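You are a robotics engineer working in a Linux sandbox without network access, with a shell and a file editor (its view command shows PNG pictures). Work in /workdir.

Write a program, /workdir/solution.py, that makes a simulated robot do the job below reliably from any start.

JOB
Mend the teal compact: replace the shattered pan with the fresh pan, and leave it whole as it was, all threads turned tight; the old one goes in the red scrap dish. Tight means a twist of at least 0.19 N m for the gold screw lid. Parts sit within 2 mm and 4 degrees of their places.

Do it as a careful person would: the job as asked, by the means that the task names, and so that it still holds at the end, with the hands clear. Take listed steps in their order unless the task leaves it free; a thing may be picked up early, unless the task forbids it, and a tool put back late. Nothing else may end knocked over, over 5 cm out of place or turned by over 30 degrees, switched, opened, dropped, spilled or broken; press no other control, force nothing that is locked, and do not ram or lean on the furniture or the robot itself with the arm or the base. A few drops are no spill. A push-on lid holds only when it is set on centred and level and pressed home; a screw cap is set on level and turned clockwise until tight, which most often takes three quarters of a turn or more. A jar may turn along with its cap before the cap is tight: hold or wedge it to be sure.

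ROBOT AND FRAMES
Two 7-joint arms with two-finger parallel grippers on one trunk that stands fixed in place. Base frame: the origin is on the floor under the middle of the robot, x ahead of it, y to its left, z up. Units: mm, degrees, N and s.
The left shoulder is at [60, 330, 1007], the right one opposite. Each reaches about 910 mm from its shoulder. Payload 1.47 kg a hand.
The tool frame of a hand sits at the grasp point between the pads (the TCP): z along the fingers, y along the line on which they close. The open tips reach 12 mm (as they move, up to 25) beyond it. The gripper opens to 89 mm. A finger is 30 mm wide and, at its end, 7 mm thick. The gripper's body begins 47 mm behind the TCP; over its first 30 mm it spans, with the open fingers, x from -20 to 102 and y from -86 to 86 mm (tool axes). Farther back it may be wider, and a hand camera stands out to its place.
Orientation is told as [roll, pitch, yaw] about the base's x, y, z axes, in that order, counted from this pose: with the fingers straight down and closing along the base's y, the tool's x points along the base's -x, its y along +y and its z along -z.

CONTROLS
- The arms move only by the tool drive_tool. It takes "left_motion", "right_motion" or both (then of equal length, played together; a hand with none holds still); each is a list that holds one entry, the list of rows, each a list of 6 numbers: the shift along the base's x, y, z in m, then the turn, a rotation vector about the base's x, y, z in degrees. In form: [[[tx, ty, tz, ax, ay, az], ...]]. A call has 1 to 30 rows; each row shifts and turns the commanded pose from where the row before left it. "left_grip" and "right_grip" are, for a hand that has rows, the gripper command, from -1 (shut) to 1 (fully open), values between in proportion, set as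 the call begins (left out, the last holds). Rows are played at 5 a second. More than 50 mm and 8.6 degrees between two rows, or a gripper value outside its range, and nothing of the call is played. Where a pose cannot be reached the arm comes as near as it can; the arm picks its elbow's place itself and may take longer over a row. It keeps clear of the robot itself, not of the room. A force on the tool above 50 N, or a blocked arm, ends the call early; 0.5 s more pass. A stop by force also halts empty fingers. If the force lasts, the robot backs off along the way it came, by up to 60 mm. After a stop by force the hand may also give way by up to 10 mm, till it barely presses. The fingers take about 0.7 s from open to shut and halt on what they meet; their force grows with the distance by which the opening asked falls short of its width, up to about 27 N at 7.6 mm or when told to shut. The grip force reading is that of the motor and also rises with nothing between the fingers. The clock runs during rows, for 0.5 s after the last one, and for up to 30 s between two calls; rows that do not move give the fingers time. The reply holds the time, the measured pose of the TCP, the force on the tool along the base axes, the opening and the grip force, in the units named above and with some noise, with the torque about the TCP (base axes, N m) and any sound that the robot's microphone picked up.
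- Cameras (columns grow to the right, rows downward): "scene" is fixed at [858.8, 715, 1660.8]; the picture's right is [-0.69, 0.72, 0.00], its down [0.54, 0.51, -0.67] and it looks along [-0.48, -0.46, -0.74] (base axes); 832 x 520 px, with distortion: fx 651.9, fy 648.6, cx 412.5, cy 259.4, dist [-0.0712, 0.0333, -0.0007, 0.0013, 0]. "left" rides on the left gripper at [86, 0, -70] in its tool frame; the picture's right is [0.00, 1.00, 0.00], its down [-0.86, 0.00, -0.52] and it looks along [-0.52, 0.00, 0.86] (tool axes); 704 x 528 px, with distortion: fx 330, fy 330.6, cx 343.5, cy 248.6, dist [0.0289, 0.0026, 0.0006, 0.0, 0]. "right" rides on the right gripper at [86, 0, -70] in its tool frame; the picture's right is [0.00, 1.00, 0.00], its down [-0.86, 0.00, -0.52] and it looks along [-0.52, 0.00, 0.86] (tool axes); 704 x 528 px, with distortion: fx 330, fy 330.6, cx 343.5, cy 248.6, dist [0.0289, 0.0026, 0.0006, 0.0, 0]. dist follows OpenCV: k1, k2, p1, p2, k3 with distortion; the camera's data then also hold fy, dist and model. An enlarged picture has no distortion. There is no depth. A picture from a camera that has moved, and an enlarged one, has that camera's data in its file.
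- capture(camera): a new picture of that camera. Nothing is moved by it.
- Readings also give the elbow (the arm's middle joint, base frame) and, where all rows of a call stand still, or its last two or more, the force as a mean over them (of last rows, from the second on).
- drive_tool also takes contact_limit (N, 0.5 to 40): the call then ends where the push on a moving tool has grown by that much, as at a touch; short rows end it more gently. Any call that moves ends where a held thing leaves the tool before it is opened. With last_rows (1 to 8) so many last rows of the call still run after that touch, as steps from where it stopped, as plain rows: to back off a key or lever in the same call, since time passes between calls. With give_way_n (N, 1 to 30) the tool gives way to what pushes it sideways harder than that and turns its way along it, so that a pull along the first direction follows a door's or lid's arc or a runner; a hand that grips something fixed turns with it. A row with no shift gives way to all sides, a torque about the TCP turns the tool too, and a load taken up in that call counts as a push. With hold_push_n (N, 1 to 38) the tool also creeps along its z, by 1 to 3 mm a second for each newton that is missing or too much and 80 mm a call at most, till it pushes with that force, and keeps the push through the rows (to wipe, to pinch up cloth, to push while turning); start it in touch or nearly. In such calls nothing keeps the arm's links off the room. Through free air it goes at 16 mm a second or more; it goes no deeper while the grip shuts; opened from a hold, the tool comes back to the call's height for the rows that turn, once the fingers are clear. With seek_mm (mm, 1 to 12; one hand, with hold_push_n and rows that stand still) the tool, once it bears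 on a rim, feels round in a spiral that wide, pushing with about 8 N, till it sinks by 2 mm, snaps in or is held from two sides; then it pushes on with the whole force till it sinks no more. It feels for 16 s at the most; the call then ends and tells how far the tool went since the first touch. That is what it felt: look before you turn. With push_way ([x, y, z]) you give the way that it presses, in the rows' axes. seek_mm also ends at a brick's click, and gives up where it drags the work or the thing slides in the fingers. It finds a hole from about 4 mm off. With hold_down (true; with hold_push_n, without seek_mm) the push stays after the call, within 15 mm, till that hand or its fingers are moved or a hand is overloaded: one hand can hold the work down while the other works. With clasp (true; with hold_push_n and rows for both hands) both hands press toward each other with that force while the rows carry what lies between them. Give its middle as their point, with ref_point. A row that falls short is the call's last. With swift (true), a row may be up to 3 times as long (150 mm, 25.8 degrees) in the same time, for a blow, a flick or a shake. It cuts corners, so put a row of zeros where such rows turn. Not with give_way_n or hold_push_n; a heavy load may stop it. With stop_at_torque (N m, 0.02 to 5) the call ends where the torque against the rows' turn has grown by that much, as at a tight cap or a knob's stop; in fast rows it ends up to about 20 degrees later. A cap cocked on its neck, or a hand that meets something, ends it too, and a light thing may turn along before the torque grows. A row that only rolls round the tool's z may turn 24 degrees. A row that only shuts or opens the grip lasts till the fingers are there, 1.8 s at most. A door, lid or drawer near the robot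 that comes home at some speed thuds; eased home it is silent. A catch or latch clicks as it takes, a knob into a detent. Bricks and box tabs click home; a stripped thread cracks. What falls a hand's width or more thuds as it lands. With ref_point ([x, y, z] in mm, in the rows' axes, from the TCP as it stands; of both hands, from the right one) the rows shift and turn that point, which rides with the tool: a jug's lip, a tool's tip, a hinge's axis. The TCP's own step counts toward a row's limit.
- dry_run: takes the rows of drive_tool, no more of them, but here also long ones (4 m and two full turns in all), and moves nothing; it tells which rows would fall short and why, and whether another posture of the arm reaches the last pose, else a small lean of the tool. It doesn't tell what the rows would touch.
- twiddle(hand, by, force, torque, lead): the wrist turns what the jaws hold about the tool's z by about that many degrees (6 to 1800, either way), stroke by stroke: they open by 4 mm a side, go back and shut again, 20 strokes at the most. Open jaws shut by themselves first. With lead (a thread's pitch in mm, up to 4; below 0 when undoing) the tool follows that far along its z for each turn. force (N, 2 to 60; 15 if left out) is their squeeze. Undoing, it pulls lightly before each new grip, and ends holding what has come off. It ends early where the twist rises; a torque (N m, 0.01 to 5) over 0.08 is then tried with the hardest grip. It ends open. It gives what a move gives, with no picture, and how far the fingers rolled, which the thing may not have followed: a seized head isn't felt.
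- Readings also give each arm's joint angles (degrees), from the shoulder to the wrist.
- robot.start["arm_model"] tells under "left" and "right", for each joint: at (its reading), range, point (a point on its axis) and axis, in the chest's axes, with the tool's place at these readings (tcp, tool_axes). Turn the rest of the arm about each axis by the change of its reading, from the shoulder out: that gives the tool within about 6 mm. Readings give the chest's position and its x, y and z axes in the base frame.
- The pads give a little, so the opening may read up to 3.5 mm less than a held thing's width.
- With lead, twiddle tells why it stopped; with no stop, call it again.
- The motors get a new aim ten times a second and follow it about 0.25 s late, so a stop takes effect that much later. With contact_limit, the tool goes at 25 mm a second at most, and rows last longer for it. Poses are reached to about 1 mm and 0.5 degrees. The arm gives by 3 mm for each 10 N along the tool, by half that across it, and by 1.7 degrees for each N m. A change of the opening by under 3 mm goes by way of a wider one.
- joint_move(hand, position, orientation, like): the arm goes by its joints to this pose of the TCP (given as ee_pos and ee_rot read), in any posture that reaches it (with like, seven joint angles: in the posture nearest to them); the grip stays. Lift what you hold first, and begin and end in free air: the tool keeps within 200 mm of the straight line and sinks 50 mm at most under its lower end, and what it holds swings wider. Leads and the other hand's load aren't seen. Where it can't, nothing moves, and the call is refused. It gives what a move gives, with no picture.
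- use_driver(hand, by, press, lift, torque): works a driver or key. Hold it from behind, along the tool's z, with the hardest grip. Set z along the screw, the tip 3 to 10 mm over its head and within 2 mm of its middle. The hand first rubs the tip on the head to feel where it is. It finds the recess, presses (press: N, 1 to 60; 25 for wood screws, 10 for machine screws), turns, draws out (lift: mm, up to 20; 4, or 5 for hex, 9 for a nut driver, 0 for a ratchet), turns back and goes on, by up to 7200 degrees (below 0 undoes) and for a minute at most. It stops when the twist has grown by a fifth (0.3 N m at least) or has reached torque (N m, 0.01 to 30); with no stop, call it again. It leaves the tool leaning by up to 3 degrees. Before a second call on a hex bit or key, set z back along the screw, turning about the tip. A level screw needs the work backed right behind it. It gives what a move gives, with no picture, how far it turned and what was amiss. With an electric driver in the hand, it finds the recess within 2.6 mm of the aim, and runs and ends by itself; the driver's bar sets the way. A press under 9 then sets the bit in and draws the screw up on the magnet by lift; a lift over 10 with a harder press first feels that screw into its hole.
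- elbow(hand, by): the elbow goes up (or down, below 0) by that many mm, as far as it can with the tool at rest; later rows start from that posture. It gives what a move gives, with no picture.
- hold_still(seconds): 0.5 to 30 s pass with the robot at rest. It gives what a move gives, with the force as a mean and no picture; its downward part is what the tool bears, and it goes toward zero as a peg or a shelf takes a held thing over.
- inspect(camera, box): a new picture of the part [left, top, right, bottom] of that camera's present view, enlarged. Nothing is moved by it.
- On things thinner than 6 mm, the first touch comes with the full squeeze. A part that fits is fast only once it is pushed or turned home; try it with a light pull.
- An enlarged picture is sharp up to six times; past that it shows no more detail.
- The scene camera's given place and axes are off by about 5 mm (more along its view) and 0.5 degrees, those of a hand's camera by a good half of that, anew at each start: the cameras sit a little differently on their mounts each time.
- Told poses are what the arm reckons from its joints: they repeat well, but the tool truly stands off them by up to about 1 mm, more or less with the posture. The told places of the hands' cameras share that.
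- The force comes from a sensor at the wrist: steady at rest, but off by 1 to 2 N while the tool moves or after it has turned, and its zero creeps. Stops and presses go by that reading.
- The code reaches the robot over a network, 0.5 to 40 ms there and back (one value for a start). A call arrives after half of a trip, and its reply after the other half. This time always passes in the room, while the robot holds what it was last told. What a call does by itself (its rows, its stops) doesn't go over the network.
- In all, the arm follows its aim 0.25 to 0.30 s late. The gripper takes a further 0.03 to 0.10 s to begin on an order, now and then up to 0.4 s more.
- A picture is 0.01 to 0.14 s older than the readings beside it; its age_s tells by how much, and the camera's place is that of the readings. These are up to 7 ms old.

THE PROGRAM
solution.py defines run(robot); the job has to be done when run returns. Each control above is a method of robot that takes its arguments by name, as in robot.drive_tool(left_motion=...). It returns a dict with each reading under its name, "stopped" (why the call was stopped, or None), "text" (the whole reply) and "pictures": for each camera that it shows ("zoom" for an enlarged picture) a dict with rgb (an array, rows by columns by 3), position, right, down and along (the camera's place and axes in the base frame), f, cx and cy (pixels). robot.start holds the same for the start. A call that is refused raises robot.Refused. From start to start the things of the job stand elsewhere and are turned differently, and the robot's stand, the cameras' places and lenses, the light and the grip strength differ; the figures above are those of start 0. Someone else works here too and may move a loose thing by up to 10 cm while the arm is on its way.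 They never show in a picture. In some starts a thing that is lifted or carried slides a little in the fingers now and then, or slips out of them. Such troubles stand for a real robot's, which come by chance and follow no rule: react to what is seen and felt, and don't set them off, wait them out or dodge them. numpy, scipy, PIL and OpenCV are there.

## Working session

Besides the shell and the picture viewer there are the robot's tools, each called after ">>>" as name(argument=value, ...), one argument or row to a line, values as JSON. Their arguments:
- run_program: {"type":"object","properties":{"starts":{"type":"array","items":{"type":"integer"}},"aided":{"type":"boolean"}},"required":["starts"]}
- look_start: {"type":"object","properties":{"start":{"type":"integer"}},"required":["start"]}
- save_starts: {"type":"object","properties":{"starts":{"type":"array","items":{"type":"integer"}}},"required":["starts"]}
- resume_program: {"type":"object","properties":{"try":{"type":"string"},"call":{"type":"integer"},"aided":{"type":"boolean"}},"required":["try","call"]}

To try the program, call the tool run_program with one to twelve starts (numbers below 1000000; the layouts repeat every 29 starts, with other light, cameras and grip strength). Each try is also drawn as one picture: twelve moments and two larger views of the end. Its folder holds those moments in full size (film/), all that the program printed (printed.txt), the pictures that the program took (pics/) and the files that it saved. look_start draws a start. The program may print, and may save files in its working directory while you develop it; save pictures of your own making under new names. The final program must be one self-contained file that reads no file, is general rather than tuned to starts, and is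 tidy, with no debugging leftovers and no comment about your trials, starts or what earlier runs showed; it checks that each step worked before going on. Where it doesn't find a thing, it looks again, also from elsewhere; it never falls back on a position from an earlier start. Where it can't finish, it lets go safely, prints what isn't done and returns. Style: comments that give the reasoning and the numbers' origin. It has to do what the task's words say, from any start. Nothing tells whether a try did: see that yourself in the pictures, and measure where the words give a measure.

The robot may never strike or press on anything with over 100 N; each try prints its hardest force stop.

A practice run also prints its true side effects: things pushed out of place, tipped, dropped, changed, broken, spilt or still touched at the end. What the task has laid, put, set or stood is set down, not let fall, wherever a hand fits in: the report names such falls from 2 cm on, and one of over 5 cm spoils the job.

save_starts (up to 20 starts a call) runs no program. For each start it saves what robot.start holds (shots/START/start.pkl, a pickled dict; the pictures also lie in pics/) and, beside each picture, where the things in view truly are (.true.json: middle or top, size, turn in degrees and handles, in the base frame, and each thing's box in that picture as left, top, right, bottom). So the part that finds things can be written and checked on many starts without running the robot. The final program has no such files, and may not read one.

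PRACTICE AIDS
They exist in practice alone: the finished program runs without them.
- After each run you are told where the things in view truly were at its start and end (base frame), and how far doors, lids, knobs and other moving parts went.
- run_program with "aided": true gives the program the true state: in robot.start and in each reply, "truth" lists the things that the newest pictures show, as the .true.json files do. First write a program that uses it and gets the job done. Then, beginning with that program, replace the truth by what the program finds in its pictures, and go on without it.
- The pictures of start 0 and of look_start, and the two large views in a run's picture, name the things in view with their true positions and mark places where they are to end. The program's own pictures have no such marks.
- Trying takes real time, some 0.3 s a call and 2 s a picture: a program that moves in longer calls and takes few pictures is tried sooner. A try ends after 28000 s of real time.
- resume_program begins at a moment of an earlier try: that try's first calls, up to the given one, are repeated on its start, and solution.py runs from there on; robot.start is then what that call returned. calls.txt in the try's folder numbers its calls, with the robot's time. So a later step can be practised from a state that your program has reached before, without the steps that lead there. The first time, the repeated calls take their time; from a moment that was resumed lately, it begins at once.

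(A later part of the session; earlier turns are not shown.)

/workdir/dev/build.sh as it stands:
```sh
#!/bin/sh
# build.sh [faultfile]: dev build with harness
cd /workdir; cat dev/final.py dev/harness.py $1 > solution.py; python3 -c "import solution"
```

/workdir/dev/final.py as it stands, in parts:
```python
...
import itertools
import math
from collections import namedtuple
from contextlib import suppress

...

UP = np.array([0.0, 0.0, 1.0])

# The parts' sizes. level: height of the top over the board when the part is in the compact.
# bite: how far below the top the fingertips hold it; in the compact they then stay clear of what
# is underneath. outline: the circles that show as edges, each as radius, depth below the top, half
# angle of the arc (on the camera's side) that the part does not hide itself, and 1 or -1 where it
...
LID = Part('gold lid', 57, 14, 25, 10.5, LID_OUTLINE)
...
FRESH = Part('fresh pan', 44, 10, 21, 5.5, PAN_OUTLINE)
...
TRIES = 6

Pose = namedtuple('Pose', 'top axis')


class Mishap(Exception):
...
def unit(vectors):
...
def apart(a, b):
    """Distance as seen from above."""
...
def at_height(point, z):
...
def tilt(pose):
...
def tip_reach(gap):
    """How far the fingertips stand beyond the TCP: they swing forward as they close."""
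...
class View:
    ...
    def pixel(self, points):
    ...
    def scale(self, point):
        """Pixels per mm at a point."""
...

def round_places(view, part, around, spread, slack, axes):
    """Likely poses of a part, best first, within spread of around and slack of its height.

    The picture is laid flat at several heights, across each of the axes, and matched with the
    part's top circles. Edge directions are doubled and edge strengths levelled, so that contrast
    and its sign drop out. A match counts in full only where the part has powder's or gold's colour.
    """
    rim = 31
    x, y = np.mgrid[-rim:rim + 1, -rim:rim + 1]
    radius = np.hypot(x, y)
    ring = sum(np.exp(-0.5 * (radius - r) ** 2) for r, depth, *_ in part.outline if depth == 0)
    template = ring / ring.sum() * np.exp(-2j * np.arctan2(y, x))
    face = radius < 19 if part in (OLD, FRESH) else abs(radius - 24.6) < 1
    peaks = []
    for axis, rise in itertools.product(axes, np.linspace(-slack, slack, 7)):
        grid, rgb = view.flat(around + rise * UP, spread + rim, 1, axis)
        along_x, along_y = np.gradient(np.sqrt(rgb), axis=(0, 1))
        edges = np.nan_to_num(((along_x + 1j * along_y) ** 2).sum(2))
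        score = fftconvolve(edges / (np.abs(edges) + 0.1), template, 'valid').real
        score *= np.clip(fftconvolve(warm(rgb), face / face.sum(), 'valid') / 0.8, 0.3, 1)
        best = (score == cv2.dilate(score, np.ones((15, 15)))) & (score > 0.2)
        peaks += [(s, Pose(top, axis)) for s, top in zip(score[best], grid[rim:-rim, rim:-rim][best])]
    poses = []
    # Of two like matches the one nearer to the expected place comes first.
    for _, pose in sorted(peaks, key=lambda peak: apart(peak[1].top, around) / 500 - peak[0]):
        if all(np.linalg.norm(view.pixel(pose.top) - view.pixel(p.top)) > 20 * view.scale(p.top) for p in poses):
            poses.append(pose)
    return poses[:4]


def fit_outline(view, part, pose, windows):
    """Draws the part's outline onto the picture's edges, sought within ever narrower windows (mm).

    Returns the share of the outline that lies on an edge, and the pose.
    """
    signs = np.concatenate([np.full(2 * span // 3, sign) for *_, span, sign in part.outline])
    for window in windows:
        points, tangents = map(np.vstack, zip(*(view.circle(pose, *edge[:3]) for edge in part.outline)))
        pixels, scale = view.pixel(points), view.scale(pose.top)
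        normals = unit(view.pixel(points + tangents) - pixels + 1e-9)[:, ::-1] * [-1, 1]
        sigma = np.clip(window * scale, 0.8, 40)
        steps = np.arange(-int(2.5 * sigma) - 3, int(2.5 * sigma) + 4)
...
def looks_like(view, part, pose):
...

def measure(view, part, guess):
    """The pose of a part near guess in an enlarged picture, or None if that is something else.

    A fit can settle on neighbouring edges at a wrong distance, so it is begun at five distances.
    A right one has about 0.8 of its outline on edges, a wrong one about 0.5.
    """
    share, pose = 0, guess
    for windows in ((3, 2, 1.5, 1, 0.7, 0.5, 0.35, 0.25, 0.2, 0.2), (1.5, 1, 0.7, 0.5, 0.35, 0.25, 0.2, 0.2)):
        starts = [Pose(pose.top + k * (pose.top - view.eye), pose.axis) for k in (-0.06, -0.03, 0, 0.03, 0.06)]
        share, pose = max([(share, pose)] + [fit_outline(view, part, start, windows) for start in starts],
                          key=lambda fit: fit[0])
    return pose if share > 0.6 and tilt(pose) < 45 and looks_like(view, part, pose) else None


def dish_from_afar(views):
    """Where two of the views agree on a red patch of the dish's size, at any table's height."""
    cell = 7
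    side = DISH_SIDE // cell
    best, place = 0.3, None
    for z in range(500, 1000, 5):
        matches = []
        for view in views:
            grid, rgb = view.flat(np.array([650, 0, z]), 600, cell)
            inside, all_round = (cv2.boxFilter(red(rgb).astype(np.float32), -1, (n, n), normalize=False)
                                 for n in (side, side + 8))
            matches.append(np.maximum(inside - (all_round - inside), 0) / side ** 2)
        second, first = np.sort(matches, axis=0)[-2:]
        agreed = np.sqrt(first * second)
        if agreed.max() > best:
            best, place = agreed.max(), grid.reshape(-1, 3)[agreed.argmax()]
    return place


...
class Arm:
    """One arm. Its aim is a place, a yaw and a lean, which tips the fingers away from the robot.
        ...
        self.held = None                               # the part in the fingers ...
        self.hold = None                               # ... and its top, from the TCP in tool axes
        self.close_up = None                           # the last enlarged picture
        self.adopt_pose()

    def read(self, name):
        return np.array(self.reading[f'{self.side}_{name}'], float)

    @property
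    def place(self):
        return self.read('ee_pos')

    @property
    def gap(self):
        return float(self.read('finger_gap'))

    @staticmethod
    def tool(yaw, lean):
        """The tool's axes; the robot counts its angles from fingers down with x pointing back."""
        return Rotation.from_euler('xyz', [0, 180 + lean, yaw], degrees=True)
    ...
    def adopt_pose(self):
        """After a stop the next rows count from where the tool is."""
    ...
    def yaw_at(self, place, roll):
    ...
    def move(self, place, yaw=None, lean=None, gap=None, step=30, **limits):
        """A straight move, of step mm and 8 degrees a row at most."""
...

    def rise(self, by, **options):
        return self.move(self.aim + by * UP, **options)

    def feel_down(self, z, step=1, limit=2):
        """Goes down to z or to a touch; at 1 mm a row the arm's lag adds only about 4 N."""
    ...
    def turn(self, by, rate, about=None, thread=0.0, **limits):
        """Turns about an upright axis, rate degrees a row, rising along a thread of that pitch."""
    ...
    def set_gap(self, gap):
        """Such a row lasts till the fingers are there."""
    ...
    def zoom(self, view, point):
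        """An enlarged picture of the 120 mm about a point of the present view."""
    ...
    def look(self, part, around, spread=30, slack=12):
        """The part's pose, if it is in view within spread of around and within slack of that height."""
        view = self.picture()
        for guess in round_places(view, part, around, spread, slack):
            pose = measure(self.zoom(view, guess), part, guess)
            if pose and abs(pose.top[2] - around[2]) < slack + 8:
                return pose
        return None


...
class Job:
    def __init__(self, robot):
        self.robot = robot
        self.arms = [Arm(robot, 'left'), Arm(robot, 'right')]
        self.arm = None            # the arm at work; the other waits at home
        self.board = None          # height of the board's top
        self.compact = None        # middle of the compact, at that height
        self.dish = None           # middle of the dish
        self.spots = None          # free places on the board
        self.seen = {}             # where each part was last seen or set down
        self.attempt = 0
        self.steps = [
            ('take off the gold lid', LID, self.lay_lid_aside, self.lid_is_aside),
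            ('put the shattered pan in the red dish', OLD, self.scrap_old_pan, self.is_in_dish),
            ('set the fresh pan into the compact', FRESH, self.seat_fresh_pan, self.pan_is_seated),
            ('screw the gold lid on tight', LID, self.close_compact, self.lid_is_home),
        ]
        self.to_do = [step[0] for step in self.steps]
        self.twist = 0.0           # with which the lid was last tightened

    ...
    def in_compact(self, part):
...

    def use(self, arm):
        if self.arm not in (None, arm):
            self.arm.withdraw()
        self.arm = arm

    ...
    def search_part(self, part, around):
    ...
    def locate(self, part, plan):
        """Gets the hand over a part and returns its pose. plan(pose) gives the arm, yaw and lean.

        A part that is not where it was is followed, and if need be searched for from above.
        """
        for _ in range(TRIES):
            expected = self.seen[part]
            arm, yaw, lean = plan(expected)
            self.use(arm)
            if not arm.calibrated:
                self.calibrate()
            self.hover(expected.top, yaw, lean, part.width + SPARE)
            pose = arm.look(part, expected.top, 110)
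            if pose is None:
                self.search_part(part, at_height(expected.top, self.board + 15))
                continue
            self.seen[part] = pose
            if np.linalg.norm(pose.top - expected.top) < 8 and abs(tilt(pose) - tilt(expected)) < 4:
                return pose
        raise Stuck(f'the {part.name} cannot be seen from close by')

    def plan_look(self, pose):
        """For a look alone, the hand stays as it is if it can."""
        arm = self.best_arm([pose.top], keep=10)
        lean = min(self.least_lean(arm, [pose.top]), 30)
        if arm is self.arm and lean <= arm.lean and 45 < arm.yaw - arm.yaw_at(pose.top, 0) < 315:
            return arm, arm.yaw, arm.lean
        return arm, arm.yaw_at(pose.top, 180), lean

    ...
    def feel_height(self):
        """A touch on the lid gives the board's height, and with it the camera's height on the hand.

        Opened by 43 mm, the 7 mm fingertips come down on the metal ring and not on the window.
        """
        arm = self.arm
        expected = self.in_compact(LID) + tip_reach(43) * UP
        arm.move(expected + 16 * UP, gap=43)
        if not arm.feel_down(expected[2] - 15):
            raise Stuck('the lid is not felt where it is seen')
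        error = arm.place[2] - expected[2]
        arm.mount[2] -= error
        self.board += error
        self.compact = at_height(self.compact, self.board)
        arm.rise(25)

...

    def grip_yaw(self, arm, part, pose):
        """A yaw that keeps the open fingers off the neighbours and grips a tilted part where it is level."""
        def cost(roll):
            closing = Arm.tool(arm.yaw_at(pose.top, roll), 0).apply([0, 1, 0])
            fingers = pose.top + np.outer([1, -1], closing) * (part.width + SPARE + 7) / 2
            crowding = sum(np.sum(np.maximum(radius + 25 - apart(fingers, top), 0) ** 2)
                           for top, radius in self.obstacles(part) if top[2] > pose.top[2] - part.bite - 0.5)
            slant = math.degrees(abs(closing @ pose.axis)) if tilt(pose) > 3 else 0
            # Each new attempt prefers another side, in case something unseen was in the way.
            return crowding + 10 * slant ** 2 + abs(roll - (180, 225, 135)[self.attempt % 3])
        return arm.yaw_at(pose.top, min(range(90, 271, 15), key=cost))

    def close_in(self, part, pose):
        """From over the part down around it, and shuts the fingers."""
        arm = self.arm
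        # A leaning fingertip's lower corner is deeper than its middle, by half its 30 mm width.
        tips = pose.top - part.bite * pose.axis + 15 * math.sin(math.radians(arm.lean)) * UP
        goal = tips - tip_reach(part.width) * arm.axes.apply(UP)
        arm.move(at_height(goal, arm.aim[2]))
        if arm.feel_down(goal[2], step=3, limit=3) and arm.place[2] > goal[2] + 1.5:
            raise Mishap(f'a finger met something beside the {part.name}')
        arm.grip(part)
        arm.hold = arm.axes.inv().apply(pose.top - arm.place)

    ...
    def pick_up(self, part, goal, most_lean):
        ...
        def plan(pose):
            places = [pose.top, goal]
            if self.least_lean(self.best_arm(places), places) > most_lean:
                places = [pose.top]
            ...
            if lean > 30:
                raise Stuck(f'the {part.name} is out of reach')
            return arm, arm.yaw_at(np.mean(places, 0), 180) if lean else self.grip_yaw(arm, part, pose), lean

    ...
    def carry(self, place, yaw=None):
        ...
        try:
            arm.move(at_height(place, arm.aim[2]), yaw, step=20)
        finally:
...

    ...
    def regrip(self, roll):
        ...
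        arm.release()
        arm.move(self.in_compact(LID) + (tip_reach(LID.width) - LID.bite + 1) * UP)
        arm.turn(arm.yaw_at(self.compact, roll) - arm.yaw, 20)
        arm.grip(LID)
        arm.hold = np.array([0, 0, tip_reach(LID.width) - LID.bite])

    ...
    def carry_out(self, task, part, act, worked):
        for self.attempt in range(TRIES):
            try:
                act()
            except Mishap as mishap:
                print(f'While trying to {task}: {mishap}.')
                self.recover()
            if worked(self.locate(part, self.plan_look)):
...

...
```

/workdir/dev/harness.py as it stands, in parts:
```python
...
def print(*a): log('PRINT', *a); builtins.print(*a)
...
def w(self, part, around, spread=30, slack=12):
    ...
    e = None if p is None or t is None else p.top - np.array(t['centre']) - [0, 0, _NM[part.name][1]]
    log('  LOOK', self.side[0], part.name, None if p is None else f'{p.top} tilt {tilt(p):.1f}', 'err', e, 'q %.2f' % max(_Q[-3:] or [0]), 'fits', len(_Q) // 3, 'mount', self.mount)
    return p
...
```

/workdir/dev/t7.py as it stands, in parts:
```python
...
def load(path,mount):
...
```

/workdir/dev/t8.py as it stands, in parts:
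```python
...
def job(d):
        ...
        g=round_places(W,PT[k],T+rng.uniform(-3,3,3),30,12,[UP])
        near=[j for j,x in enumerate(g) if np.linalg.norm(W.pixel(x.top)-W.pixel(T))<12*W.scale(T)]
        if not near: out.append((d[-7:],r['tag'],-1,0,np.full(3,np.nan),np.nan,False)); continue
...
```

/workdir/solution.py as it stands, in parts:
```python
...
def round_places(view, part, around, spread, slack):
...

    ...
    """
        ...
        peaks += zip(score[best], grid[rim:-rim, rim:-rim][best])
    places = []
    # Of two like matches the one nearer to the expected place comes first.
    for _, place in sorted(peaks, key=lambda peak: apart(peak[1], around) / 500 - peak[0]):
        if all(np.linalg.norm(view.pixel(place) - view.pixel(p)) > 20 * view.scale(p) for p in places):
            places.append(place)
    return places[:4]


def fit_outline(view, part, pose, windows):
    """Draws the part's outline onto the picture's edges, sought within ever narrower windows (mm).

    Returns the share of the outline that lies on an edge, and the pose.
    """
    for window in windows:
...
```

```bash
cd /workdir; python3 - <<'E'
s=open('dev/final.py').read()
s=s.replace('''    """Likely poses of a part, best first, within spread of around and slack of its height.
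''','''    """Likely places of a part within spread of around and slack of its height, each as a list of poses.
''')
a=s.index('    poses = []\n    # Of two'); b=s.index('def fit_outline')
s=s[:a]+'''    places = []
    # Of two like matches the one nearer to the expected place comes first.
    for _, pose in sorted(peaks, key=lambda peak: apart(peak[1].top, around) / 500 - peak[0])[:200]:
        sight = unit(pose.top - view.eye)
        same = [poses for poses in places if np.linalg.norm(np.cross(poses[0].top - view.eye, sight)) < 15]
        if same:
            same[0].append(pose)
        else:
            places.append([pose])
    return places[:3]


'''+s[b:]
a=s.index('def measure'); b=s.index('def dish_from_afar')
s=s[:a]+'''def measure(view, part, guesses):
    """The pose of a part in an enlarged picture, or None if what is there is something else.

    A fit can settle on neighbouring edges at a wrong distance, so it is begun from several guesses,
    and again from nearer and farther. A right fit has about 0.8 of its outline on edges, a wrong one 0.5.
    """
    windows = (3, 2, 1.5, 1, 0.7, 0.5, 0.35, 0.25, 0.2, 0.2)
    fits = [fit_outline(view, part, guess, windows[skip:]) for guess in guesses[:7] for skip in (0, 2)]
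    _, rough = max(fits, key=lambda fit: fit[0])
    fits += [fit_outline(view, part, Pose(rough.top + k * (rough.top - view.eye), rough.axis), windows[2:])
             for k in (-0.06, -0.03, 0.03, 0.06)]
    share, pose = max(fits, key=lambda fit: fit[0])
    return pose if share > 0.6 and tilt(pose) < 45 and looks_like(view, part, pose) else None


'''+s[b:]
open('dev/final.py','w').write(s)
s=open('dev/t8.py').read()
s=s.replace('W.pixel(x.top)','W.pixel(x[0].top)')
open('dev/t8.py','w').write(s)
E
export OMP_NUM_THREADS=1 OPENBLAS_NUM_THREADS=1; python3 dev/t8.py
```

```text
lid_on 40 ok 40 rank 0 0 q [0.68 0.8 ] emax [0.7 1.1 0.7] tilt 0.7
lid_held 40 ok 40 rank 0 0 q [0.79 0.85] emax [0.9 0.6 0.8] tilt 0.9
lid_park 20 ok 20 rank 0 0 q [0.79 0.85] emax [1.  0.6 0.7] tilt 1.2
lid_park_left 20 ok 20 rank 0 0 q [0.71 0.82] emax [0.8 1.  0.8] tilt 0.6
old 20 ok 20 rank 0 0 q [0.71 0.84] emax [0.5 0.4 0.5] tilt 0.8
old_held 20 ok 20 rank 0 0 q [0.7  0.78] emax [0.9 0.4 0.7] tilt 1.3
old_put 20 ok 20 rank 0 0 q [0.65 0.74] emax [0.8 0.8 0.9] tilt 1.4
old_put_left 20 ok 20 rank 0 0 q [0.68 0.83] emax [0.8 0.8 1.1] tilt 0.9
seat 20 ok 20 rank 0 0 q [0.86 0.9 ] emax [1.3 0.9 1.3] tilt 0.6
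fresh 20 ok 20 rank 0 0 q [0.81 0.88] emax [0.5 0.6 0.5] tilt 0.8
fresh_held 20 ok 20 rank 0 0 q [0.64 0.72] emax [0.9 0.7 1. ] tilt 3.0
fresh_put 20 ok 20 rank 0 0 q [0.73 0.77] emax [1.  0.8 0.9] tilt 3.0
fresh_put_left 20 ok 20 rank 0 0 q [0.76 0.82] emax [0.6 0.7 1.2] tilt 0.7
lid 20 ok 20 rank 0 0 q [0.71 0.83] emax [0.6 0.5 1.2] tilt 0.7
lid_over 20 ok 20 rank 0 0 q [0.78 0.84] emax [0.6 0.7 0.8] tilt 0.6
done 20 ok 20 rank 0 0 q [0.76 0.83] emax [0.4 0.5 0.8] tilt 0.6
69.87387824058533
```

```bash
cd /workdir; python3 - <<'E'
s=open('dev/final.py').read()
s=s.replace('''UP = np.array([0.0, 0.0, 1.0])
''','''UP = np.array([0.0, 0.0, 1.0])
# Axes of a part that has fallen and lies askew on something: every 12 degrees, up to 36.
ASKEW = [Rotation.from_euler('yz', [12 * ring, 60 * k / ring], degrees=True).apply(UP)
         for ring in (1, 2, 3) for k in range(6 * ring)]
''')
open('dev/final.py','w').write(s)
E
cat > /tmp/t.py <<'E'
import sys,os; sys.path.insert(0,'/workdir/dev')
from t7 import *
import final
Q=[]; _f=final.fit_outline
def f(*a):
    r=_f(*a); Q.append(r); return r
final.fit_outline=f
t=np.array([578,-67.4,784.6])
for w in (114,121,124,131,134,140,144,150,154,160,163):
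    W=load(P+'%03d_right.png'%w,M); Z=[]
    z=w+1
    while os.path.exists(P+'%03d_zoom.png'%z): Z.append(load(P+'%03d_zoom.png'%z,M)); z+=1
    Z=min(Z,key=lambda v:np.linalg.norm(v.pixel(t)-[352,264]))
    for axes in([UP],ASKEW):
        t0=time.time(); g=round_places(W,FRESH,np.array([565,-72,778.]),110 if W.eye[2]<950 else 220,12,axes); dt=time.time()-t0
        near=[j for j,x in enumerate(g) if np.linalg.norm(W.pixel(x[0].top)-W.pixel(t))<15*W.scale(t)]
        if not near: print(w,len(axes),'none'); continue
        Q.clear(); p=measure(Z,FRESH,g[near[0]]); q,b=max(Q,key=lambda x:x[0])
        print(w,int(W.eye[2]),len(axes),'rank',near,len(g),'guess',g[near[0]][0].top-t,round(tilt(g[near[0]][0])),'->',p is not None,round(q,2),b.top-t,round(tilt(b),1),'zoomoff',Z.pixel(t)-[352,264],'%.1fs'%dt)
E
OMP_NUM_THREADS=1 python3 /tmp/t.py
```

```text
114 899 1 rank [0] 3 guess [ 3.   0.4 -2.6] 0 -> True 0.8 [ 0.5  0.  -0. ] 16.9 zoomoff [-4.8 23.4] 0.3s
114 899 36 rank [0] 2 guess [-1.3 -1.6 -4.1] 12 -> True 0.8 [ 0.4  0.  -0. ] 16.9 zoomoff [-4.8 23.4] 9.0s
121 1090 1 rank [0] 3 guess [ 2.  -0.6 -2.6] 0 -> False 0.57 [ 0.9  0.5 -8.3] 4.3 zoomoff [ 3.8 12.3] 0.9s
121 1090 36 rank [0] 2 guess [ 1.7 -0.6  2.3] 12 -> True 0.91 [0.2 0.7 0. ] 16.4 zoomoff [ 3.8 12.3] 33.2s
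124 918 1 rank [1] 3 guess [ 3.   0.4 -2.6] 0 -> True 0.87 [-0.2 -0.1 -0.2] 17.1 zoomoff [ 2.6 20.3] 0.2s
124 918 36 rank [0] 2 guess [-2.2  0.4 -4.3] 12 -> True 0.87 [-0.2 -0.1 -0.2] 17.1 zoomoff [ 2.6 20.3] 9.8s
131 1090 1 rank [0] 3 guess [ 1.   1.4 -2.6] 0 -> True 0.9 [ 0.3  0.5 -0.1] 16.5 zoomoff [4.9 5.9] 1.1s
131 1090 36 rank [0] 2 guess [0.7 1.4 0.3] 12 -> True 0.9 [ 0.3  0.5 -0.1] 16.5 zoomoff [4.9 5.9] 33.6s
134 916 1 rank [1] 3 guess [ 3.   0.4 -2.6] 0 -> True 0.86 [-0.2  0.  -0.1] 17.1 zoomoff [ 1.5 18.1] 0.2s
134 916 36 rank [0] 2 guess [-4.2  0.4 -8.7] 12 -> True 0.86 [-0.2  0.  -0.1] 17.1 zoomoff [ 1.5 18.1] 8.8s
140 1090 1 rank [0] 3 guess [ 1.   1.4 -2.6] 0 -> False 0.41 [ 1.2  0.7 -6. ] 3.9 zoomoff [11.   6.2] 0.9s
140 1090 36 rank [0] 2 guess [0.7 1.4 0.3] 12 -> True 0.9 [ 0.4  0.7 -0.3] 16.5 zoomoff [11.   6.2] 31.6s
144 915 1 rank [1] 3 guess [ 3.   0.4 -2.6] 0 -> True 0.86 [-0.4 -0.2 -0.2] 17.0 zoomoff [-0.4 18.4] 0.2s
144 915 36 rank [0] 2 guess [-2.2 -0.6 -4.3] 12 -> True 0.86 [-0.4 -0.2 -0.1] 17.1 zoomoff [-0.4 18.4] 9.3s
150 1090 1 rank [0] 3 guess [ 1.   0.4 -2.6] 0 -> True 0.9 [ 0.2  0.7 -0.4] 16.5 zoomoff [7.8 3.8] 1.0s
150 1090 36 rank [0] 2 guess [0.7 0.4 0.3] 12 -> True 0.9 [ 0.2  0.7 -0.4] 16.5 zoomoff [7.8 3.8] 32.4s
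154 917 1 rank [1] 3 guess [ 2.   1.4 -2.6] 0 -> True 0.86 [-0.1 -0.2 -0.2] 17.1 zoomoff [ 3.3 20.1] 0.2s
154 917 36 rank [0] 2 guess [-2.2  1.4 -4.3] 12 -> True 0.86 [-0.1 -0.2 -0.2] 17.1 zoomoff [ 3.3 20.1] 9.6s
160 1090 1 rank [0] 3 guess [ 1.   0.4 -2.6] 0 -> False 0.5 [  0.8   0.1 -13.1] 6.0 zoomoff [2.9 3.7] 0.9s
160 1090 36 rank [0] 2 guess [0.7 0.4 0.3] 12 -> True 0.9 [ 0.3  0.9 -0.2] 16.5 zoomoff [2.9 3.7] 32.4s
163 916 1 rank [1] 3 guess [ 3.   0.4 -2.6] 0 -> True 0.86 [-0.2 -0.  -0.1] 17.1 zoomoff [-3.2 21.6] 0.2s
163 916 36 rank [0] 2 guess [-4.2  0.4 -8.7] 12 -> True 0.87 [-0.1 -0.  -0. ] 17.1 zoomoff [-3.2 21.6] 9.3s
```

```bash
cd /workdir; python3 - <<'E'
s=open('dev/final.py').read()
def rep(a,b,n=1):
    global s
    assert s.count(a)>=1,a
    s=s.replace(a,b) if n==0 else s.replace(a,b,n)
a=s.index('def measure'); b=s.index('def dish_from_afar')
s=s[:a]+'''def best_fit(view, part, guesses):
    """A fit can settle on neighbouring edges at a wrong distance, so it is begun from several guesses,
    and again from nearer and farther."""
    windows = (3, 2, 1.5, 1, 0.7, 0.5, 0.35, 0.25, 0.2, 0.2)
    fits = [fit_outline(view, part, guess, windows[skip:]) for guess in guesses[:7] for skip in (0, 2)]
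    _, rough = max(fits, key=score_of)
    fits += [fit_outline(view, part, Pose(rough.top + k * (rough.top - view.eye), rough.axis), windows[2:])
             for k in (-0.06, -0.03, 0.03, 0.06)]
    return max(fits, key=score_of)


def measure(view, part, guesses):
    """The pose of a part in an enlarged picture, or None if what is there is something else.

    A right fit has about 0.8 of its outline on edges (0.7 between the fingers), a wrong one about 0.5.
    """
    fits = [best_fit(view, part, guesses)]
    if fits[0][0] < 0.7:
        fits += [best_fit(view, part, askew) for askew in round_places(view, part, guesses[0].top, 15, 12, ASKEW)[:1]]
    share, pose = max(fits, key=score_of)
    return pose if share > 0.58 and tilt(pose) < 45 and looks_like(view, part, pose) else None


'''+s[b:]
rep('''Pose = namedtuple('Pose', 'top axis')
''','''Pose = namedtuple('Pose', 'top axis')
score_of = operator.itemgetter(0)
''')
rep("import math\n","import math\nimport operator\n")
rep("def round_places(view, part, around, spread, slack, axes):","def round_places(view, part, around, spread, slack, axes=(UP,)):")
rep('''        for guess in round_places(view, part, around, spread, slack):
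            pose = measure(self.zoom(view, guess), part, guess)
''','''        for guesses in round_places(view, part, around, spread, slack):
            pose = measure(self.zoom(view, guesses[0].top), part, guesses)
''')
rep('''    @property
    def axes(self):
        return self.tool(self.yaw, self.lean)
''','''    @property
    def axes(self):
        return Rotation.from_euler('xyz', self.read('ee_rot'), degrees=True) * self.tool(0, 0)
''')
rep('''    def rise(self, by, **options):''','''    def settle(self, place):
        """A move in free air that is corrected by the measured pose, till that is right to 0.6 mm."""
        for _ in range(4):
            self.move(place)
            if np.linalg.norm(self.place - place) < 0.6:
                return
            self.adopt_pose()

    def rise(self, by, **options):''')
rep('''        arm.move(at_height(goal, arm.aim[2]))
        if arm.feel_down(goal[2], step=3, limit=3)''','''        arm.settle(at_height(goal, arm.aim[2]))
        if arm.feel_down(goal[2], step=3, limit=3)''')
rep('''        arm.move(at_height(goal, arm.aim[2]))
        touched =''','''        arm.settle(at_height(goal, arm.aim[2]))
        touched =''')
rep('''        arm.move(expected + 16 * UP, gap=43)
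''','''        arm.set_gap(43)
        arm.settle(expected + 16 * UP)
''')
rep('''        arm.move(self.in_compact(LID) + (tip_reach(LID.width) - LID.bite + 1) * UP)
        arm.turn(arm.yaw_at(self.compact, roll) - arm.yaw, 20)
''','''        place = self.in_compact(LID) + (tip_reach(LID.width) - LID.bite + 1) * UP
        arm.move(place)
        arm.turn(arm.yaw_at(self.compact, roll) - arm.yaw, 20)
        arm.settle(place)
''')
rep("arm.move(at_height(place, arm.aim[2]), yaw, step=20)","arm.move(at_height(place, arm.aim[2]), yaw)")
rep('''    def grip_yaw(self, arm, part, pose):
        """A yaw that keeps the open fingers off the neighbours and grips a tilted part where it is level."""
        def cost(roll):
            closing = Arm.tool(arm.yaw_at(pose.top, roll), 0).apply([0, 1, 0])
''','''    def grip_yaw(self, arm, part, pose, goal):
        """A yaw that keeps the open fingers off the neighbours and grips a tilted part where it is level.

        Within that, the camera leads the way to goal. Each new attempt prefers another side, in case
        something unseen was in the way.
        """
        way = Rotation.from_euler('z', (0, 45, -45)[self.attempt % 3], degrees=True).apply(goal - pose.top)

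        def cost(roll):
            camera_side, closing = Arm.tool(arm.yaw_at(pose.top, roll), 0).apply(np.eye(3)[:2])
''')
rep('''            # Each new attempt prefers another side, in case something unseen was in the way.
            return crowding + 10 * slant ** 2 + abs(roll - (180, 225, 135)[self.attempt % 3])
        return arm.yaw_at(pose.top, min(range(90, 271, 15), key=cost))''','''            return crowding + 10 * slant ** 2 - 50 * camera_side @ unit(way)
        return arm.yaw_at(pose.top, min(range(75, 286, 15), key=cost))''')
rep("self.grip_yaw(arm, part, pose), lean","self.grip_yaw(arm, part, pose, goal), lean")
rep('''        if arm is self.arm and lean <= arm.lean and 45''','''        near = arm is self.arm and apart(arm.aim, pose.top) < 60 and arm.aim[2] < self.board + 120
        if near and lean <= arm.lean and 45''')
open('dev/final.py','w').write(s)
h=open('dev/harness.py').read()
h=h.replace('''def fit_outline(view, part, pose, windows):
    q, p = _fit(view, part, pose, windows)
    if windows[0] < 1: _Q.append(q)
    return q, p''','''_best = best_fit
def best_fit(*a):
    q, p = _best(*a); _Q.append(round(float(q), 2))
    return q, p''').replace("'q %.2f' % max(_Q[-3:] or [0]), 'fits', len(_Q) // 3,","'q', _Q,")
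open('dev/harness.py','w').write(h)
E
sed -i 's/for axes in(\[UP\],ASKEW)/for axes in([UP],)/' /tmp/t.py; OMP_NUM_THREADS=1 python3 /tmp/t.py; dev/build.sh
```

```text
114 899 1 rank [0] 3 guess [ 3.   0.4 -2.6] 0 -> True 0.8 [ 0.5  0.  -0. ] 16.9 zoomoff [-4.8 23.4] 0.3s
121 1090 1 rank [0] 3 guess [ 2.  -0.6 -2.6] 0 -> True 0.91 [0.2 0.7 0. ] 16.4 zoomoff [ 3.8 12.3] 1.0s
124 918 1 rank [1] 3 guess [ 3.   0.4 -2.6] 0 -> True 0.87 [-0.2 -0.1 -0.2] 17.1 zoomoff [ 2.6 20.3] 0.2s
131 1090 1 rank [0] 3 guess [ 1.   1.4 -2.6] 0 -> True 0.9 [ 0.3  0.5 -0.1] 16.5 zoomoff [4.9 5.9] 1.0s
134 916 1 rank [1] 3 guess [ 3.   0.4 -2.6] 0 -> True 0.86 [-0.2  0.  -0.1] 17.1 zoomoff [ 1.5 18.1] 0.3s
140 1090 1 rank [0] 3 guess [ 1.   1.4 -2.6] 0 -> True 0.9 [ 0.4  0.7 -0.3] 16.5 zoomoff [11.   6.2] 1.0s
144 915 1 rank [1] 3 guess [ 3.   0.4 -2.6] 0 -> True 0.86 [-0.4 -0.2 -0.2] 17.0 zoomoff [-0.4 18.4] 0.3s
150 1090 1 rank [0] 3 guess [ 1.   0.4 -2.6] 0 -> True 0.9 [ 0.2  0.7 -0.4] 16.5 zoomoff [7.8 3.8] 0.9s
154 917 1 rank [1] 3 guess [ 2.   1.4 -2.6] 0 -> True 0.86 [-0.1 -0.2 -0.2] 17.1 zoomoff [ 3.3 20.1] 0.2s
160 1090 1 rank [0] 3 guess [ 1.   0.4 -2.6] 0 -> True 0.9 [ 0.3  0.9 -0.2] 16.5 zoomoff [2.9 3.7] 1.0s
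163 916 1 rank [1] 3 guess [ 3.   0.4 -2.6] 0 -> True 0.86 [-0.2 -0.  -0.1] 17.1 zoomoff [-3.2 21.6] 0.2s
```

```bash
cd /workdir; python3 - <<'E'
s=open('dev/final.py').read()
def rep(a,b):
    global s
    assert s.count(a)==1,a
    s=s.replace(a,b)
rep('''        self.attempt = 0
''','''        self.setbacks = 0          # in the present step
''')
rep('''    def use(self, arm):''','''    @property
    def veer(self):
        """After each setback the hand comes from another side, in case something unseen was in the way."""
        return (0, 45, -45)[self.setbacks % 3]

    def use(self, arm):''')
rep('''            if pose is None:
                self.search_part(part''','''            if pose is None:
                self.setbacks += 1
                self.search_part(part''')
rep("return arm, arm.yaw_at(pose.top, 180), lean","return arm, arm.yaw_at(pose.top, 180 if lean else 180 + self.veer), lean")
rep('''        Within that, the camera leads the way to goal. Each new attempt prefers another side, in case
        something unseen was in the way.
''','''        Within that, the camera leads the way to goal.
''')
rep("(0, 45, -45)[self.attempt % 3], degrees","self.veer, degrees")
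rep('''        for self.attempt in range(TRIES):
            try:
                act()
            except Mishap as mishap:
                print(f'While trying to {task}: {mishap}.')
''','''        self.setbacks = 0
        for _ in range(TRIES):
            try:
                act()
            except Mishap as mishap:
                print(f'While trying to {task}: {mishap}.')
                self.setbacks += 1
''')
open('dev/final.py','w').write(s)
E
dev/build.sh
```

```text
(no output)
```

>>> run_program(
  starts=[0,1,2,9,10,11],
  aided=true,
)

```text
start 0: the program ran to its end; ended at 197 s after 156 calls; force stops 0; side effects: none; picture: runs/016_start0/film.png
truly, at the start (base frame, mm): fresh pan middle [678.0, 215.0, 780.0], turned -90.0 degrees; gold screw lid middle [678.0, 100.0, 786.0], turned -90.0 degrees; shattered pan middle [678.0, 100.0, 784.0], turned -90.0 degrees; scrap dish top [666.0, -25.0, 772.0], turned -90.0 degrees; red scrap dish middle [666.0, -25.0, 776.0], turned -90.0 degrees; small work board middle [638.0, 100.0, 767.0], turned -90.0 degrees; teal compact middle [678.0, 100.0, 775.0], turned -90.0 degrees
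truly, at the end (base frame, mm): fresh pan middle [680.0, 99.0, 784.0], turned -92.0 degrees; gold screw lid middle [679.0, 99.0, 786.0], turned 96.0 degrees; shattered pan middle [669.0, -24.0, 777.0], turned -90.0 degrees; scrap dish top [667.0, -26.0, 772.0], turned -90.0 degrees; small work board middle [639.0, 99.0, 767.0], turned -90.0 degrees; teal compact middle [679.0, 99.0, 775.0], turned -91.0 degrees
truly, parts that move: palette lid turns from 0 (shut) to 180 (open) degrees: 180 at the start, 180 to 180 on the way, 180 at the end

start 1: the program ran to its end; ended at 222 s after 179 calls; force stops 0; side effects: none; picture: runs/016_start1/film.png
truly, at the start (base frame, mm): fresh pan middle [678.0, 65.0, 780.0], turned -90.0 degrees; gold screw lid middle [678.0, -50.0, 786.0], turned -90.0 degrees; shattered pan middle [678.0, -50.0, 784.0], turned -90.0 degrees; scrap dish top [666.0, -175.0, 772.0], turned -90.0 degrees; red scrap dish middle [666.0, -175.0, 776.0], turned -90.0 degrees; small work board middle [638.0, -50.0, 767.0], turned -90.0 degrees; teal compact middle [678.0, -50.0, 775.0], turned -90.0 degrees
truly, at the end (base frame, mm): fresh pan middle [678.0, -50.0, 784.0], turned -91.0 degrees; gold screw lid middle [678.0, -50.0, 786.0], turned 165.0 degrees; shattered pan middle [666.0, -176.0, 777.0], turned -90.0 degrees; scrap dish top [666.0, -175.0, 772.0], turned -90.0 degrees; red scrap dish middle [666.0, -175.0, 776.0], turned -90.0 degrees; small work board middle [638.0, -50.0, 767.0], turned -90.0 degrees; teal compact middle [678.0, -50.0, 775.0], turned -91.0 degrees
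truly, parts that move: palette lid turns from 0 (shut) to 180 (open) degrees: 180 at the start, 180 to 180 on the way, 180 at the end

start 2: the program ran to its end; ended at 219 s after 179 calls; force stops 0; side effects: none; picture: runs/016_start2/film.png
truly, at the start (base frame, mm): fresh pan middle [628.0, 65.0, 780.0], turned -90.0 degrees; gold screw lid middle [628.0, -50.0, 786.0], turned -90.0 degrees; shattered pan middle [628.0, -50.0, 784.0], turned -90.0 degrees; scrap dish top [616.0, -175.0, 772.0], turned -90.0 degrees; red scrap dish middle [616.0, -175.0, 776.0], turned -90.0 degrees; small work board middle [588.0, -50.0, 767.0], turned -90.0 degrees; teal compact middle [628.0, -50.0, 775.0], turned -90.0 degrees
truly, at the end (base frame, mm): fresh pan middle [628.0, -51.0, 784.0], turned -91.0 degrees; gold screw lid middle [628.0, -50.0, 786.0], turned 161.0 degrees; shattered pan middle [597.0, -195.0, 777.0], turned -88.0 degrees; scrap dish top [616.0, -175.0, 772.0], turned -90.0 degrees; red scrap dish middle [616.0, -175.0, 776.0], turned -90.0 degrees; small work board middle [588.0, -50.0, 767.0], turned -90.0 degrees; teal compact middle [628.0, -50.0, 775.0], turned -91.0 degrees
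truly, parts that move: palette lid turns from 0 (shut) to 180 (open) degrees: 180 at the start, 180 to 180 on the way, 180 at the end
While trying to put the shattered pan in the red dish: a finger met something beside the shattered pan.

start 9: the program ran to its end; ended at 216 s after 180 calls; force stops 0; side effects: none; picture: runs/016_start9/film.png
truly, at the start (base frame, mm): fresh pan middle [628.0, 165.0, 780.0], turned -90.0 degrees; gold screw lid middle [628.0, 50.0, 786.0], turned -90.0 degrees; shattered pan middle [628.0, 50.0, 784.0], turned -90.0 degrees; scrap dish top [616.0, -75.0, 772.0], turned -90.0 degrees; red scrap dish middle [616.0, -75.0, 776.0], turned -90.0 degrees; small work board middle [588.0, 50.0, 767.0], turned -90.0 degrees; teal compact middle [628.0, 50.0, 775.0], turned -90.0 degrees
truly, at the end (base frame, mm): fresh pan middle [628.0, 49.0, 784.0], turned -92.0 degrees; gold screw lid middle [629.0, 49.0, 786.0], turned 119.0 degrees; shattered pan middle [619.0, -75.0, 777.0], turned -90.0 degrees; scrap dish top [617.0, -76.0, 772.0], turned -90.0 degrees; red scrap dish middle [617.0, -76.0, 776.0], turned -90.0 degrees; small work board middle [589.0, 49.0, 767.0], turned -90.0 degrees; teal compact middle [629.0, 49.0, 775.0], turned -91.0 degrees
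truly, parts that move: palette lid turns from 0 (shut) to 180 (open) degrees: 180 at the start, 180 to 180 on the way, 180 at the end

start 10: the program ran to its end; ended at 236 s after 197 calls; force stops 0; side effects: none; picture: runs/016_start10/film.png
truly, at the start (base frame, mm): fresh pan middle [628.0, 115.0, 780.0], turned -90.0 degrees; gold screw lid middle [628.0, 0.0, 786.0], turned -90.0 degrees; shattered pan middle [628.0, 0.0, 784.0], turned -90.0 degrees; scrap dish top [616.0, -125.0, 772.0], turned -90.0 degrees; red scrap dish middle [616.0, -125.0, 776.0], turned -90.0 degrees; small work board middle [588.0, 0.0, 767.0], turned -90.0 degrees; teal compact middle [628.0, 0.0, 775.0], turned -90.0 degrees
truly, at the end (base frame, mm): fresh pan middle [628.0, -1.0, 784.0], turned -90.0 degrees; gold screw lid middle [628.0, -1.0, 786.0], turned 117.0 degrees; shattered pan middle [617.0, -126.0, 777.0], turned -90.0 degrees; scrap dish top [616.0, -126.0, 772.0], turned -90.0 degrees; red scrap dish middle [616.0, -126.0, 776.0], turned -90.0 degrees; small work board middle [588.0, -1.0, 767.0], turned -90.0 degrees
truly, parts that move: palette lid turns from 0 (shut) to 180 (open) degrees: 180 at the start, 180 to 180 on the way, 180 at the end

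start 11: the program ran to its end; ended at 214 s after 173 calls; force stops 0; side effects: none; picture: runs/016_start11/film.png
truly, at the start (base frame, mm): fresh pan middle [678.0, 115.0, 780.0], turned -90.0 degrees; gold screw lid middle [678.0, 0.0, 786.0], turned -90.0 degrees; shattered pan middle [678.0, 0.0, 784.0], turned -90.0 degrees; scrap dish top [666.0, -125.0, 772.0], turned -90.0 degrees; red scrap dish middle [666.0, -125.0, 776.0], turned -90.0 degrees; small work board middle [638.0, 0.0, 767.0], turned -90.0 degrees; teal compact middle [678.0, 0.0, 775.0], turned -90.0 degrees
truly, at the end (base frame, mm): fresh pan middle [679.0, 0.0, 784.0], turned -91.0 degrees; gold screw lid middle [679.0, 0.0, 786.0], turned 104.0 degrees; shattered pan middle [669.0, -125.0, 777.0], turned -90.0 degrees; scrap dish top [667.0, -125.0, 772.0], turned -90.0 degrees; red scrap dish middle [667.0, -125.0, 776.0], turned -90.0 degrees
truly, parts that move: palette lid turns from 0 (shut) to 180 (open) degrees: 180 at the start, 180 to 180 on the way, 180 at the end
```

```bash
cd /workdir; grep -n "screw_down\|regrip\|close_compact" runs/016_start0/log.txt | cut -c1-260 | tail -32; tail -8 runs/016_start0/log.txt | cut -c1-220; grep -h "LOOK\|PRINT" runs/016_start*/log.txt | cut -c1-140 | awk '{print}' | grep -n "None\|PRINT\|q \[0\.[0-6]"
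```

```text
27:35 l regrip/release/set_gap 59.4 [678.1, 99.8, 806.0] [0.3, 0.0, -90.3] F [0.1, -0.1, 2.4] T 0.0 gap 70.8  
28:36 l take_lid/unscrew/regrip 60.2 [678.4, 98.3, 806.4] [0.3, 0.0, -90.3] F [-0.1, -0.2, 2.5] T 0.01 gap 70.8  
29:37 l unscrew/regrip/turn 63.1 [678.1, 98.7, 805.7] [0.0, 0.1, 49.4] F [0.2, 0.3, -0.1] T 0.01 gap 70.8  
30:38 l unscrew/regrip/settle 63.9 [678.0, 98.2, 806.0] [0.0, 0.1, 49.6] F [0.1, 0.0, 0.0] T 0.0 gap 70.8  
31:39 l unscrew/regrip/settle 64.7 [678.9, 97.4, 804.8] [0.0, 0.1, 49.6] F [-0.2, 0.2, -0.2] T 0.0 gap 70.8  
32:40 l unscrew/regrip/settle 65.5 [678.3, 98.5, 804.8] [0.0, 0.1, 49.6] F [0.1, -0.2, -0.2] T 0.0 gap 70.8  
33:41 l regrip/grip/set_gap 67.0 [678.0, 98.5, 805.2] [0.1, -0.3, 49.6] F [-0.1, -0.1, 0.5] T 0.0 gap 56.1 ['screw [678.0, 100.0, 788.0] y130.0 t0'] 
100:121 l close_compact/set_down/carry 151.2 [678.7, 98.0, 819.1] [0.1, 0.1, -80.5] F [0.3, 0.5, -3.4] T -0.01 gap 56.1 ['screw [679.0, 99.0, 799.0] y89.0 t0'] 
103:124 l close_compact/set_down/settle 152.6 [678.4, 99.8, 818.5] [0.1, 0.1, -80.7] F [0.4, 0.4, -3.6] T -0.01 gap 56.1 ['screw [678.0, 100.0, 798.0] y89.0 t0'] 
104:125 l close_compact/set_down/settle 153.4 [679.5, 98.9, 819.0] [0.1, 0.1, -80.7] F [0.4, 0.3, -3.5] T -0.01 gap 56.1 ['screw [679.0, 99.0, 799.0] y89.0 t0'] 
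105:126 l close_compact/set_down/feel_down 154.3 [679.3, 98.6, 814.2] [0.0, 0.1, -80.7] F [0.0, 0.0, -0.2] T 0.01 gap 56.1 ['screw [679.0, 99.0, 794.0] y89.0 t0'] 
106:127 l close_compact/set_down/feel_down 156.5 [679.2, 98.8, 808.8] [0.1, 0.2, -80.7] F [0.1, -0.1, 0.1] T 0.0 gap 56.1 ['screw [679.0, 99.0, 788.0] y89.0 t0', 'shatt [669.0, -23.0, 777.0] y-90.0 t0', 'teal [679.0, 99.0, 775.0] y-90.0 t0', 'work [639.0, 100.
107:128 l close_compact/screw_down/rise 157.3 [679.4, 98.9, 809.0] [-0.2, 0.0, -80.7] F [-0.8, 0.3, 2.2] T 0.0 gap 56.1 ['screw [679.0, 99.0, 789.0] y89.0 t0'] 
108:129 l close_compact/screw_down/turn 165.4 [679.4, 98.2, 807.4] [-0.1, -0.4, 69.8] F [-0.8, 4.1, 0.8] T 0.04 gap 56.1 ['fresh [680.0, 99.0, 784.0] y-91.0 t0', 'screw [679.0, 99.0, 787.0] y-120.0 t0', 'shatt [669.0, -24.0, 777.0] y-90.0 t0', 'work [639.0, 99
109:130 l regrip/release/set_gap 166.8 [679.4, 98.2, 807.3] [-0.1, -0.4, 69.8] F [0.1, 0.0, -0.9] T 0.0 gap 70.4  
110:131 l close_compact/screw_down/regrip 167.6 [679.3, 96.6, 806.2] [-0.1, -0.4, 69.8] F [0.0, 0.0, -0.7] T 0.0 gap 70.4  
111:132 l screw_down/regrip/turn 170.3 [679.1, 98.0, 806.1] [-0.2, -0.2, -80.2] F [0.3, 0.2, -0.2] T 0.0 gap 70.4  
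112:133 l screw_down/regrip/settle 171.1 [679.2, 97.5, 806.4] [-0.1, -0.3, -80.5] F [0.1, 0.1, 0.0] T 0.0 gap 70.4  
113:134 l screw_down/regrip/settle 171.9 [679.5, 97.2, 805.4] [-0.4, 0.1, -80.5] F [-0.1, 0.1, 0.1] T 0.0 gap 70.4  
114:135 l regrip/grip/set_gap 173.6 [679.6, 97.3, 805.3] [-0.3, 0.2, -80.5] F [-0.1, 0.1, 0.2] T 0.0 gap 56.3  
115:136 l close_compact/screw_down/rise 174.3 [679.6, 97.3, 805.2] [-0.3, 0.2, -80.5] F [-1.6, 0.7, 2.9] T 0.01 gap 56.3  
116:137 l close_compact/screw_down/turn 180.1 [678.7, 98.6, 804.6] [-0.4, -0.1, 149.0] F [-1.3, 1.0, 3.9] T -0.1 gap 56.3 ['screw [679.0, 99.0, 786.0] y109.0 t0'] stopped in row 20 (left hand): the torque grew by the amount asked; the commanded pose is now the
117:138 l close_compact/screw_down/rise 180.9 [678.7, 98.7, 804.5] [-0.4, 0.0, 149.0] F [-1.2, 0.8, 5.1] T -0.08 gap 56.3  
118:139 l close_compact/screw_down/turn 181.7 [678.8, 99.1, 804.6] [-0.2, -0.2, 147.4] F [-2.9, 1.9, 6.0] T 0.14 gap 56.3  
119:140 l close_compact/screw_down/turn 182.4 [678.8, 99.0, 804.6] [-0.3, -0.3, 145.7] F [-3.8, 1.7, 6.9] T 0.17 gap 56.3  
120:141 l close_compact/screw_down/turn 183.2 [678.8, 99.0, 804.6] [-0.3, -0.3, 143.6] F [-4.0, 1.5, 6.6] T 0.19 gap 56.3  
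121:142 l close_compact/screw_down/turn 184.0 [678.7, 99.1, 804.5] [-0.3, -0.1, 141.7] F [-3.4, 1.0, 5.9] T 0.23 gap 56.3  
122:143 l close_compact/screw_down/turn 184.7 [678.9, 99.1, 804.6] [-0.1, -0.3, 139.8] F [-4.0, 1.6, 6.4] T 0.25 gap 56.3  
123:144 l close_compact/screw_down/turn 185.5 [678.9, 99.0, 804.6] [-0.2, -0.3, 137.8] F [-3.6, 1.8, 6.2] T 0.27 gap 56.3  
124:145 l close_compact/screw_down/turn 186.3 [679.0, 99.0, 804.5] [-0.2, -0.3, 135.9] F [-3.6, 1.9, 6.4] T 0.31 gap 56.3  
126:147 l close_compact/let_go/rise 188.6 [679.2, 98.7, 828.4] [-0.2, 0.1, 135.3] F [0.1, -0.3, 3.0] T 0.01 gap 70.8  
147 l close_compact/let_go/rise 188.6 [679.2, 98.7, 828.4] [-0.2, 0.1, 135.3] F [0.1, -0.3, 3.0] T 0.01 gap 70.8  
148 l locate/hover/rise 189.3 [678.9, 98.8, 837.1] [-0.1, 0.0, 135.2] F [-0.3, -0.2, 2.3] T 0.0 gap 70.8  
149 l locate/hover 190.1 [678.6, 97.2, 837.4] [-0.1, 0.0, 135.2] F [-0.5, -0.2, 2.8] T 0.0 gap 70.8  
  LOOK l gold lid [679.4  97.2 793.1] tilt 0.4 err [ 0.4 -1.8  0.1] q [0.83] mount [1.6 2.3 1.5]
152 l overlook 192.8 [596.9, -25.9, 990.9] [0.0, 12.0, -179.9] F [-1.2, 0.2, 2.9] T -0.01 gap 88.9  
  LOOK l shattered pan [669.6 -25.  783.2] tilt 0.6 err [ 0.6 -1.   1.2] q [0.94] mount [1.6 2.3 1.5]
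155 l stand_back/withdraw 194.5 [596.9, -25.4, 1040.6] [0.1, 11.9, -180.0] F [-0.6, 0.0, 2.8] T 0.01 gap 88.9  
156 l stand_back/withdraw 196.8 [459.6, 329.3, 1036.3] [0.1, -0.1, -179.9] F [-0.4, -0.2, 4.0] T 0.0 gap 88.9  
32:  LOOK l gold lid None err None q [0.37, 0.36] mount [0. 0. 0.]
33:  LOOK l shattered pan None err None q [0.45, 0.34] mount [0. 0. 0.]
34:  LOOK l fresh pan None err None q [0.45, 0.29] mount [0. 0. 0.]
58:  LOOK l gold lid None err None q [0.38, 0.38] mount [0. 0. 0.]
59:  LOOK l shattered pan None err None q [0.47, 0.34] mount [0. 0. 0.]
60:  LOOK l fresh pan None err None q [0.48, 0.32] mount [0. 0. 0.]
66:  LOOK l fresh pan [626.8  -0.1 802.9] tilt 1.9 err [-1.2 -1.1 -0.1] q [0.67, 0.67] mount [ 0.6 -5.5 -5.3]
88:  LOOK l gold lid None err None q [0.37, 0.34] mount [0. 0. 0.]
89:  LOOK l shattered pan None err None q [0.46, 0.34] mount [0. 0. 0.]
90:  LOOK l fresh pan None err None q [0.47, 0.47] mount [0. 0. 0.]
96:  LOOK l fresh pan [676.7   0.2 803.8] tilt 1.3 err [-0.3  1.2  0.8] q [0.68, 0.67] mount [ 1.  -1.3 -5.7]
116:PRINT While trying to put the shattered pan in the red dish: a finger met something beside the shattered pan.
138:  LOOK l gold lid None err None q [0.36, 0.38] mount [0. 0. 0.]
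139:  LOOK l shattered pan None err None q [0.47, 0.34] mount [0. 0. 0.]
140:  LOOK l fresh pan None err None q [0.47, 0.33] mount [0. 0. 0.]
146:  LOOK l fresh pan [626.2  48.7 802.8] tilt 2.3 err [-0.8 -1.3 -1.2] q [0.69, 0.68] mount [ 5.6  0.5 -2.7]
```

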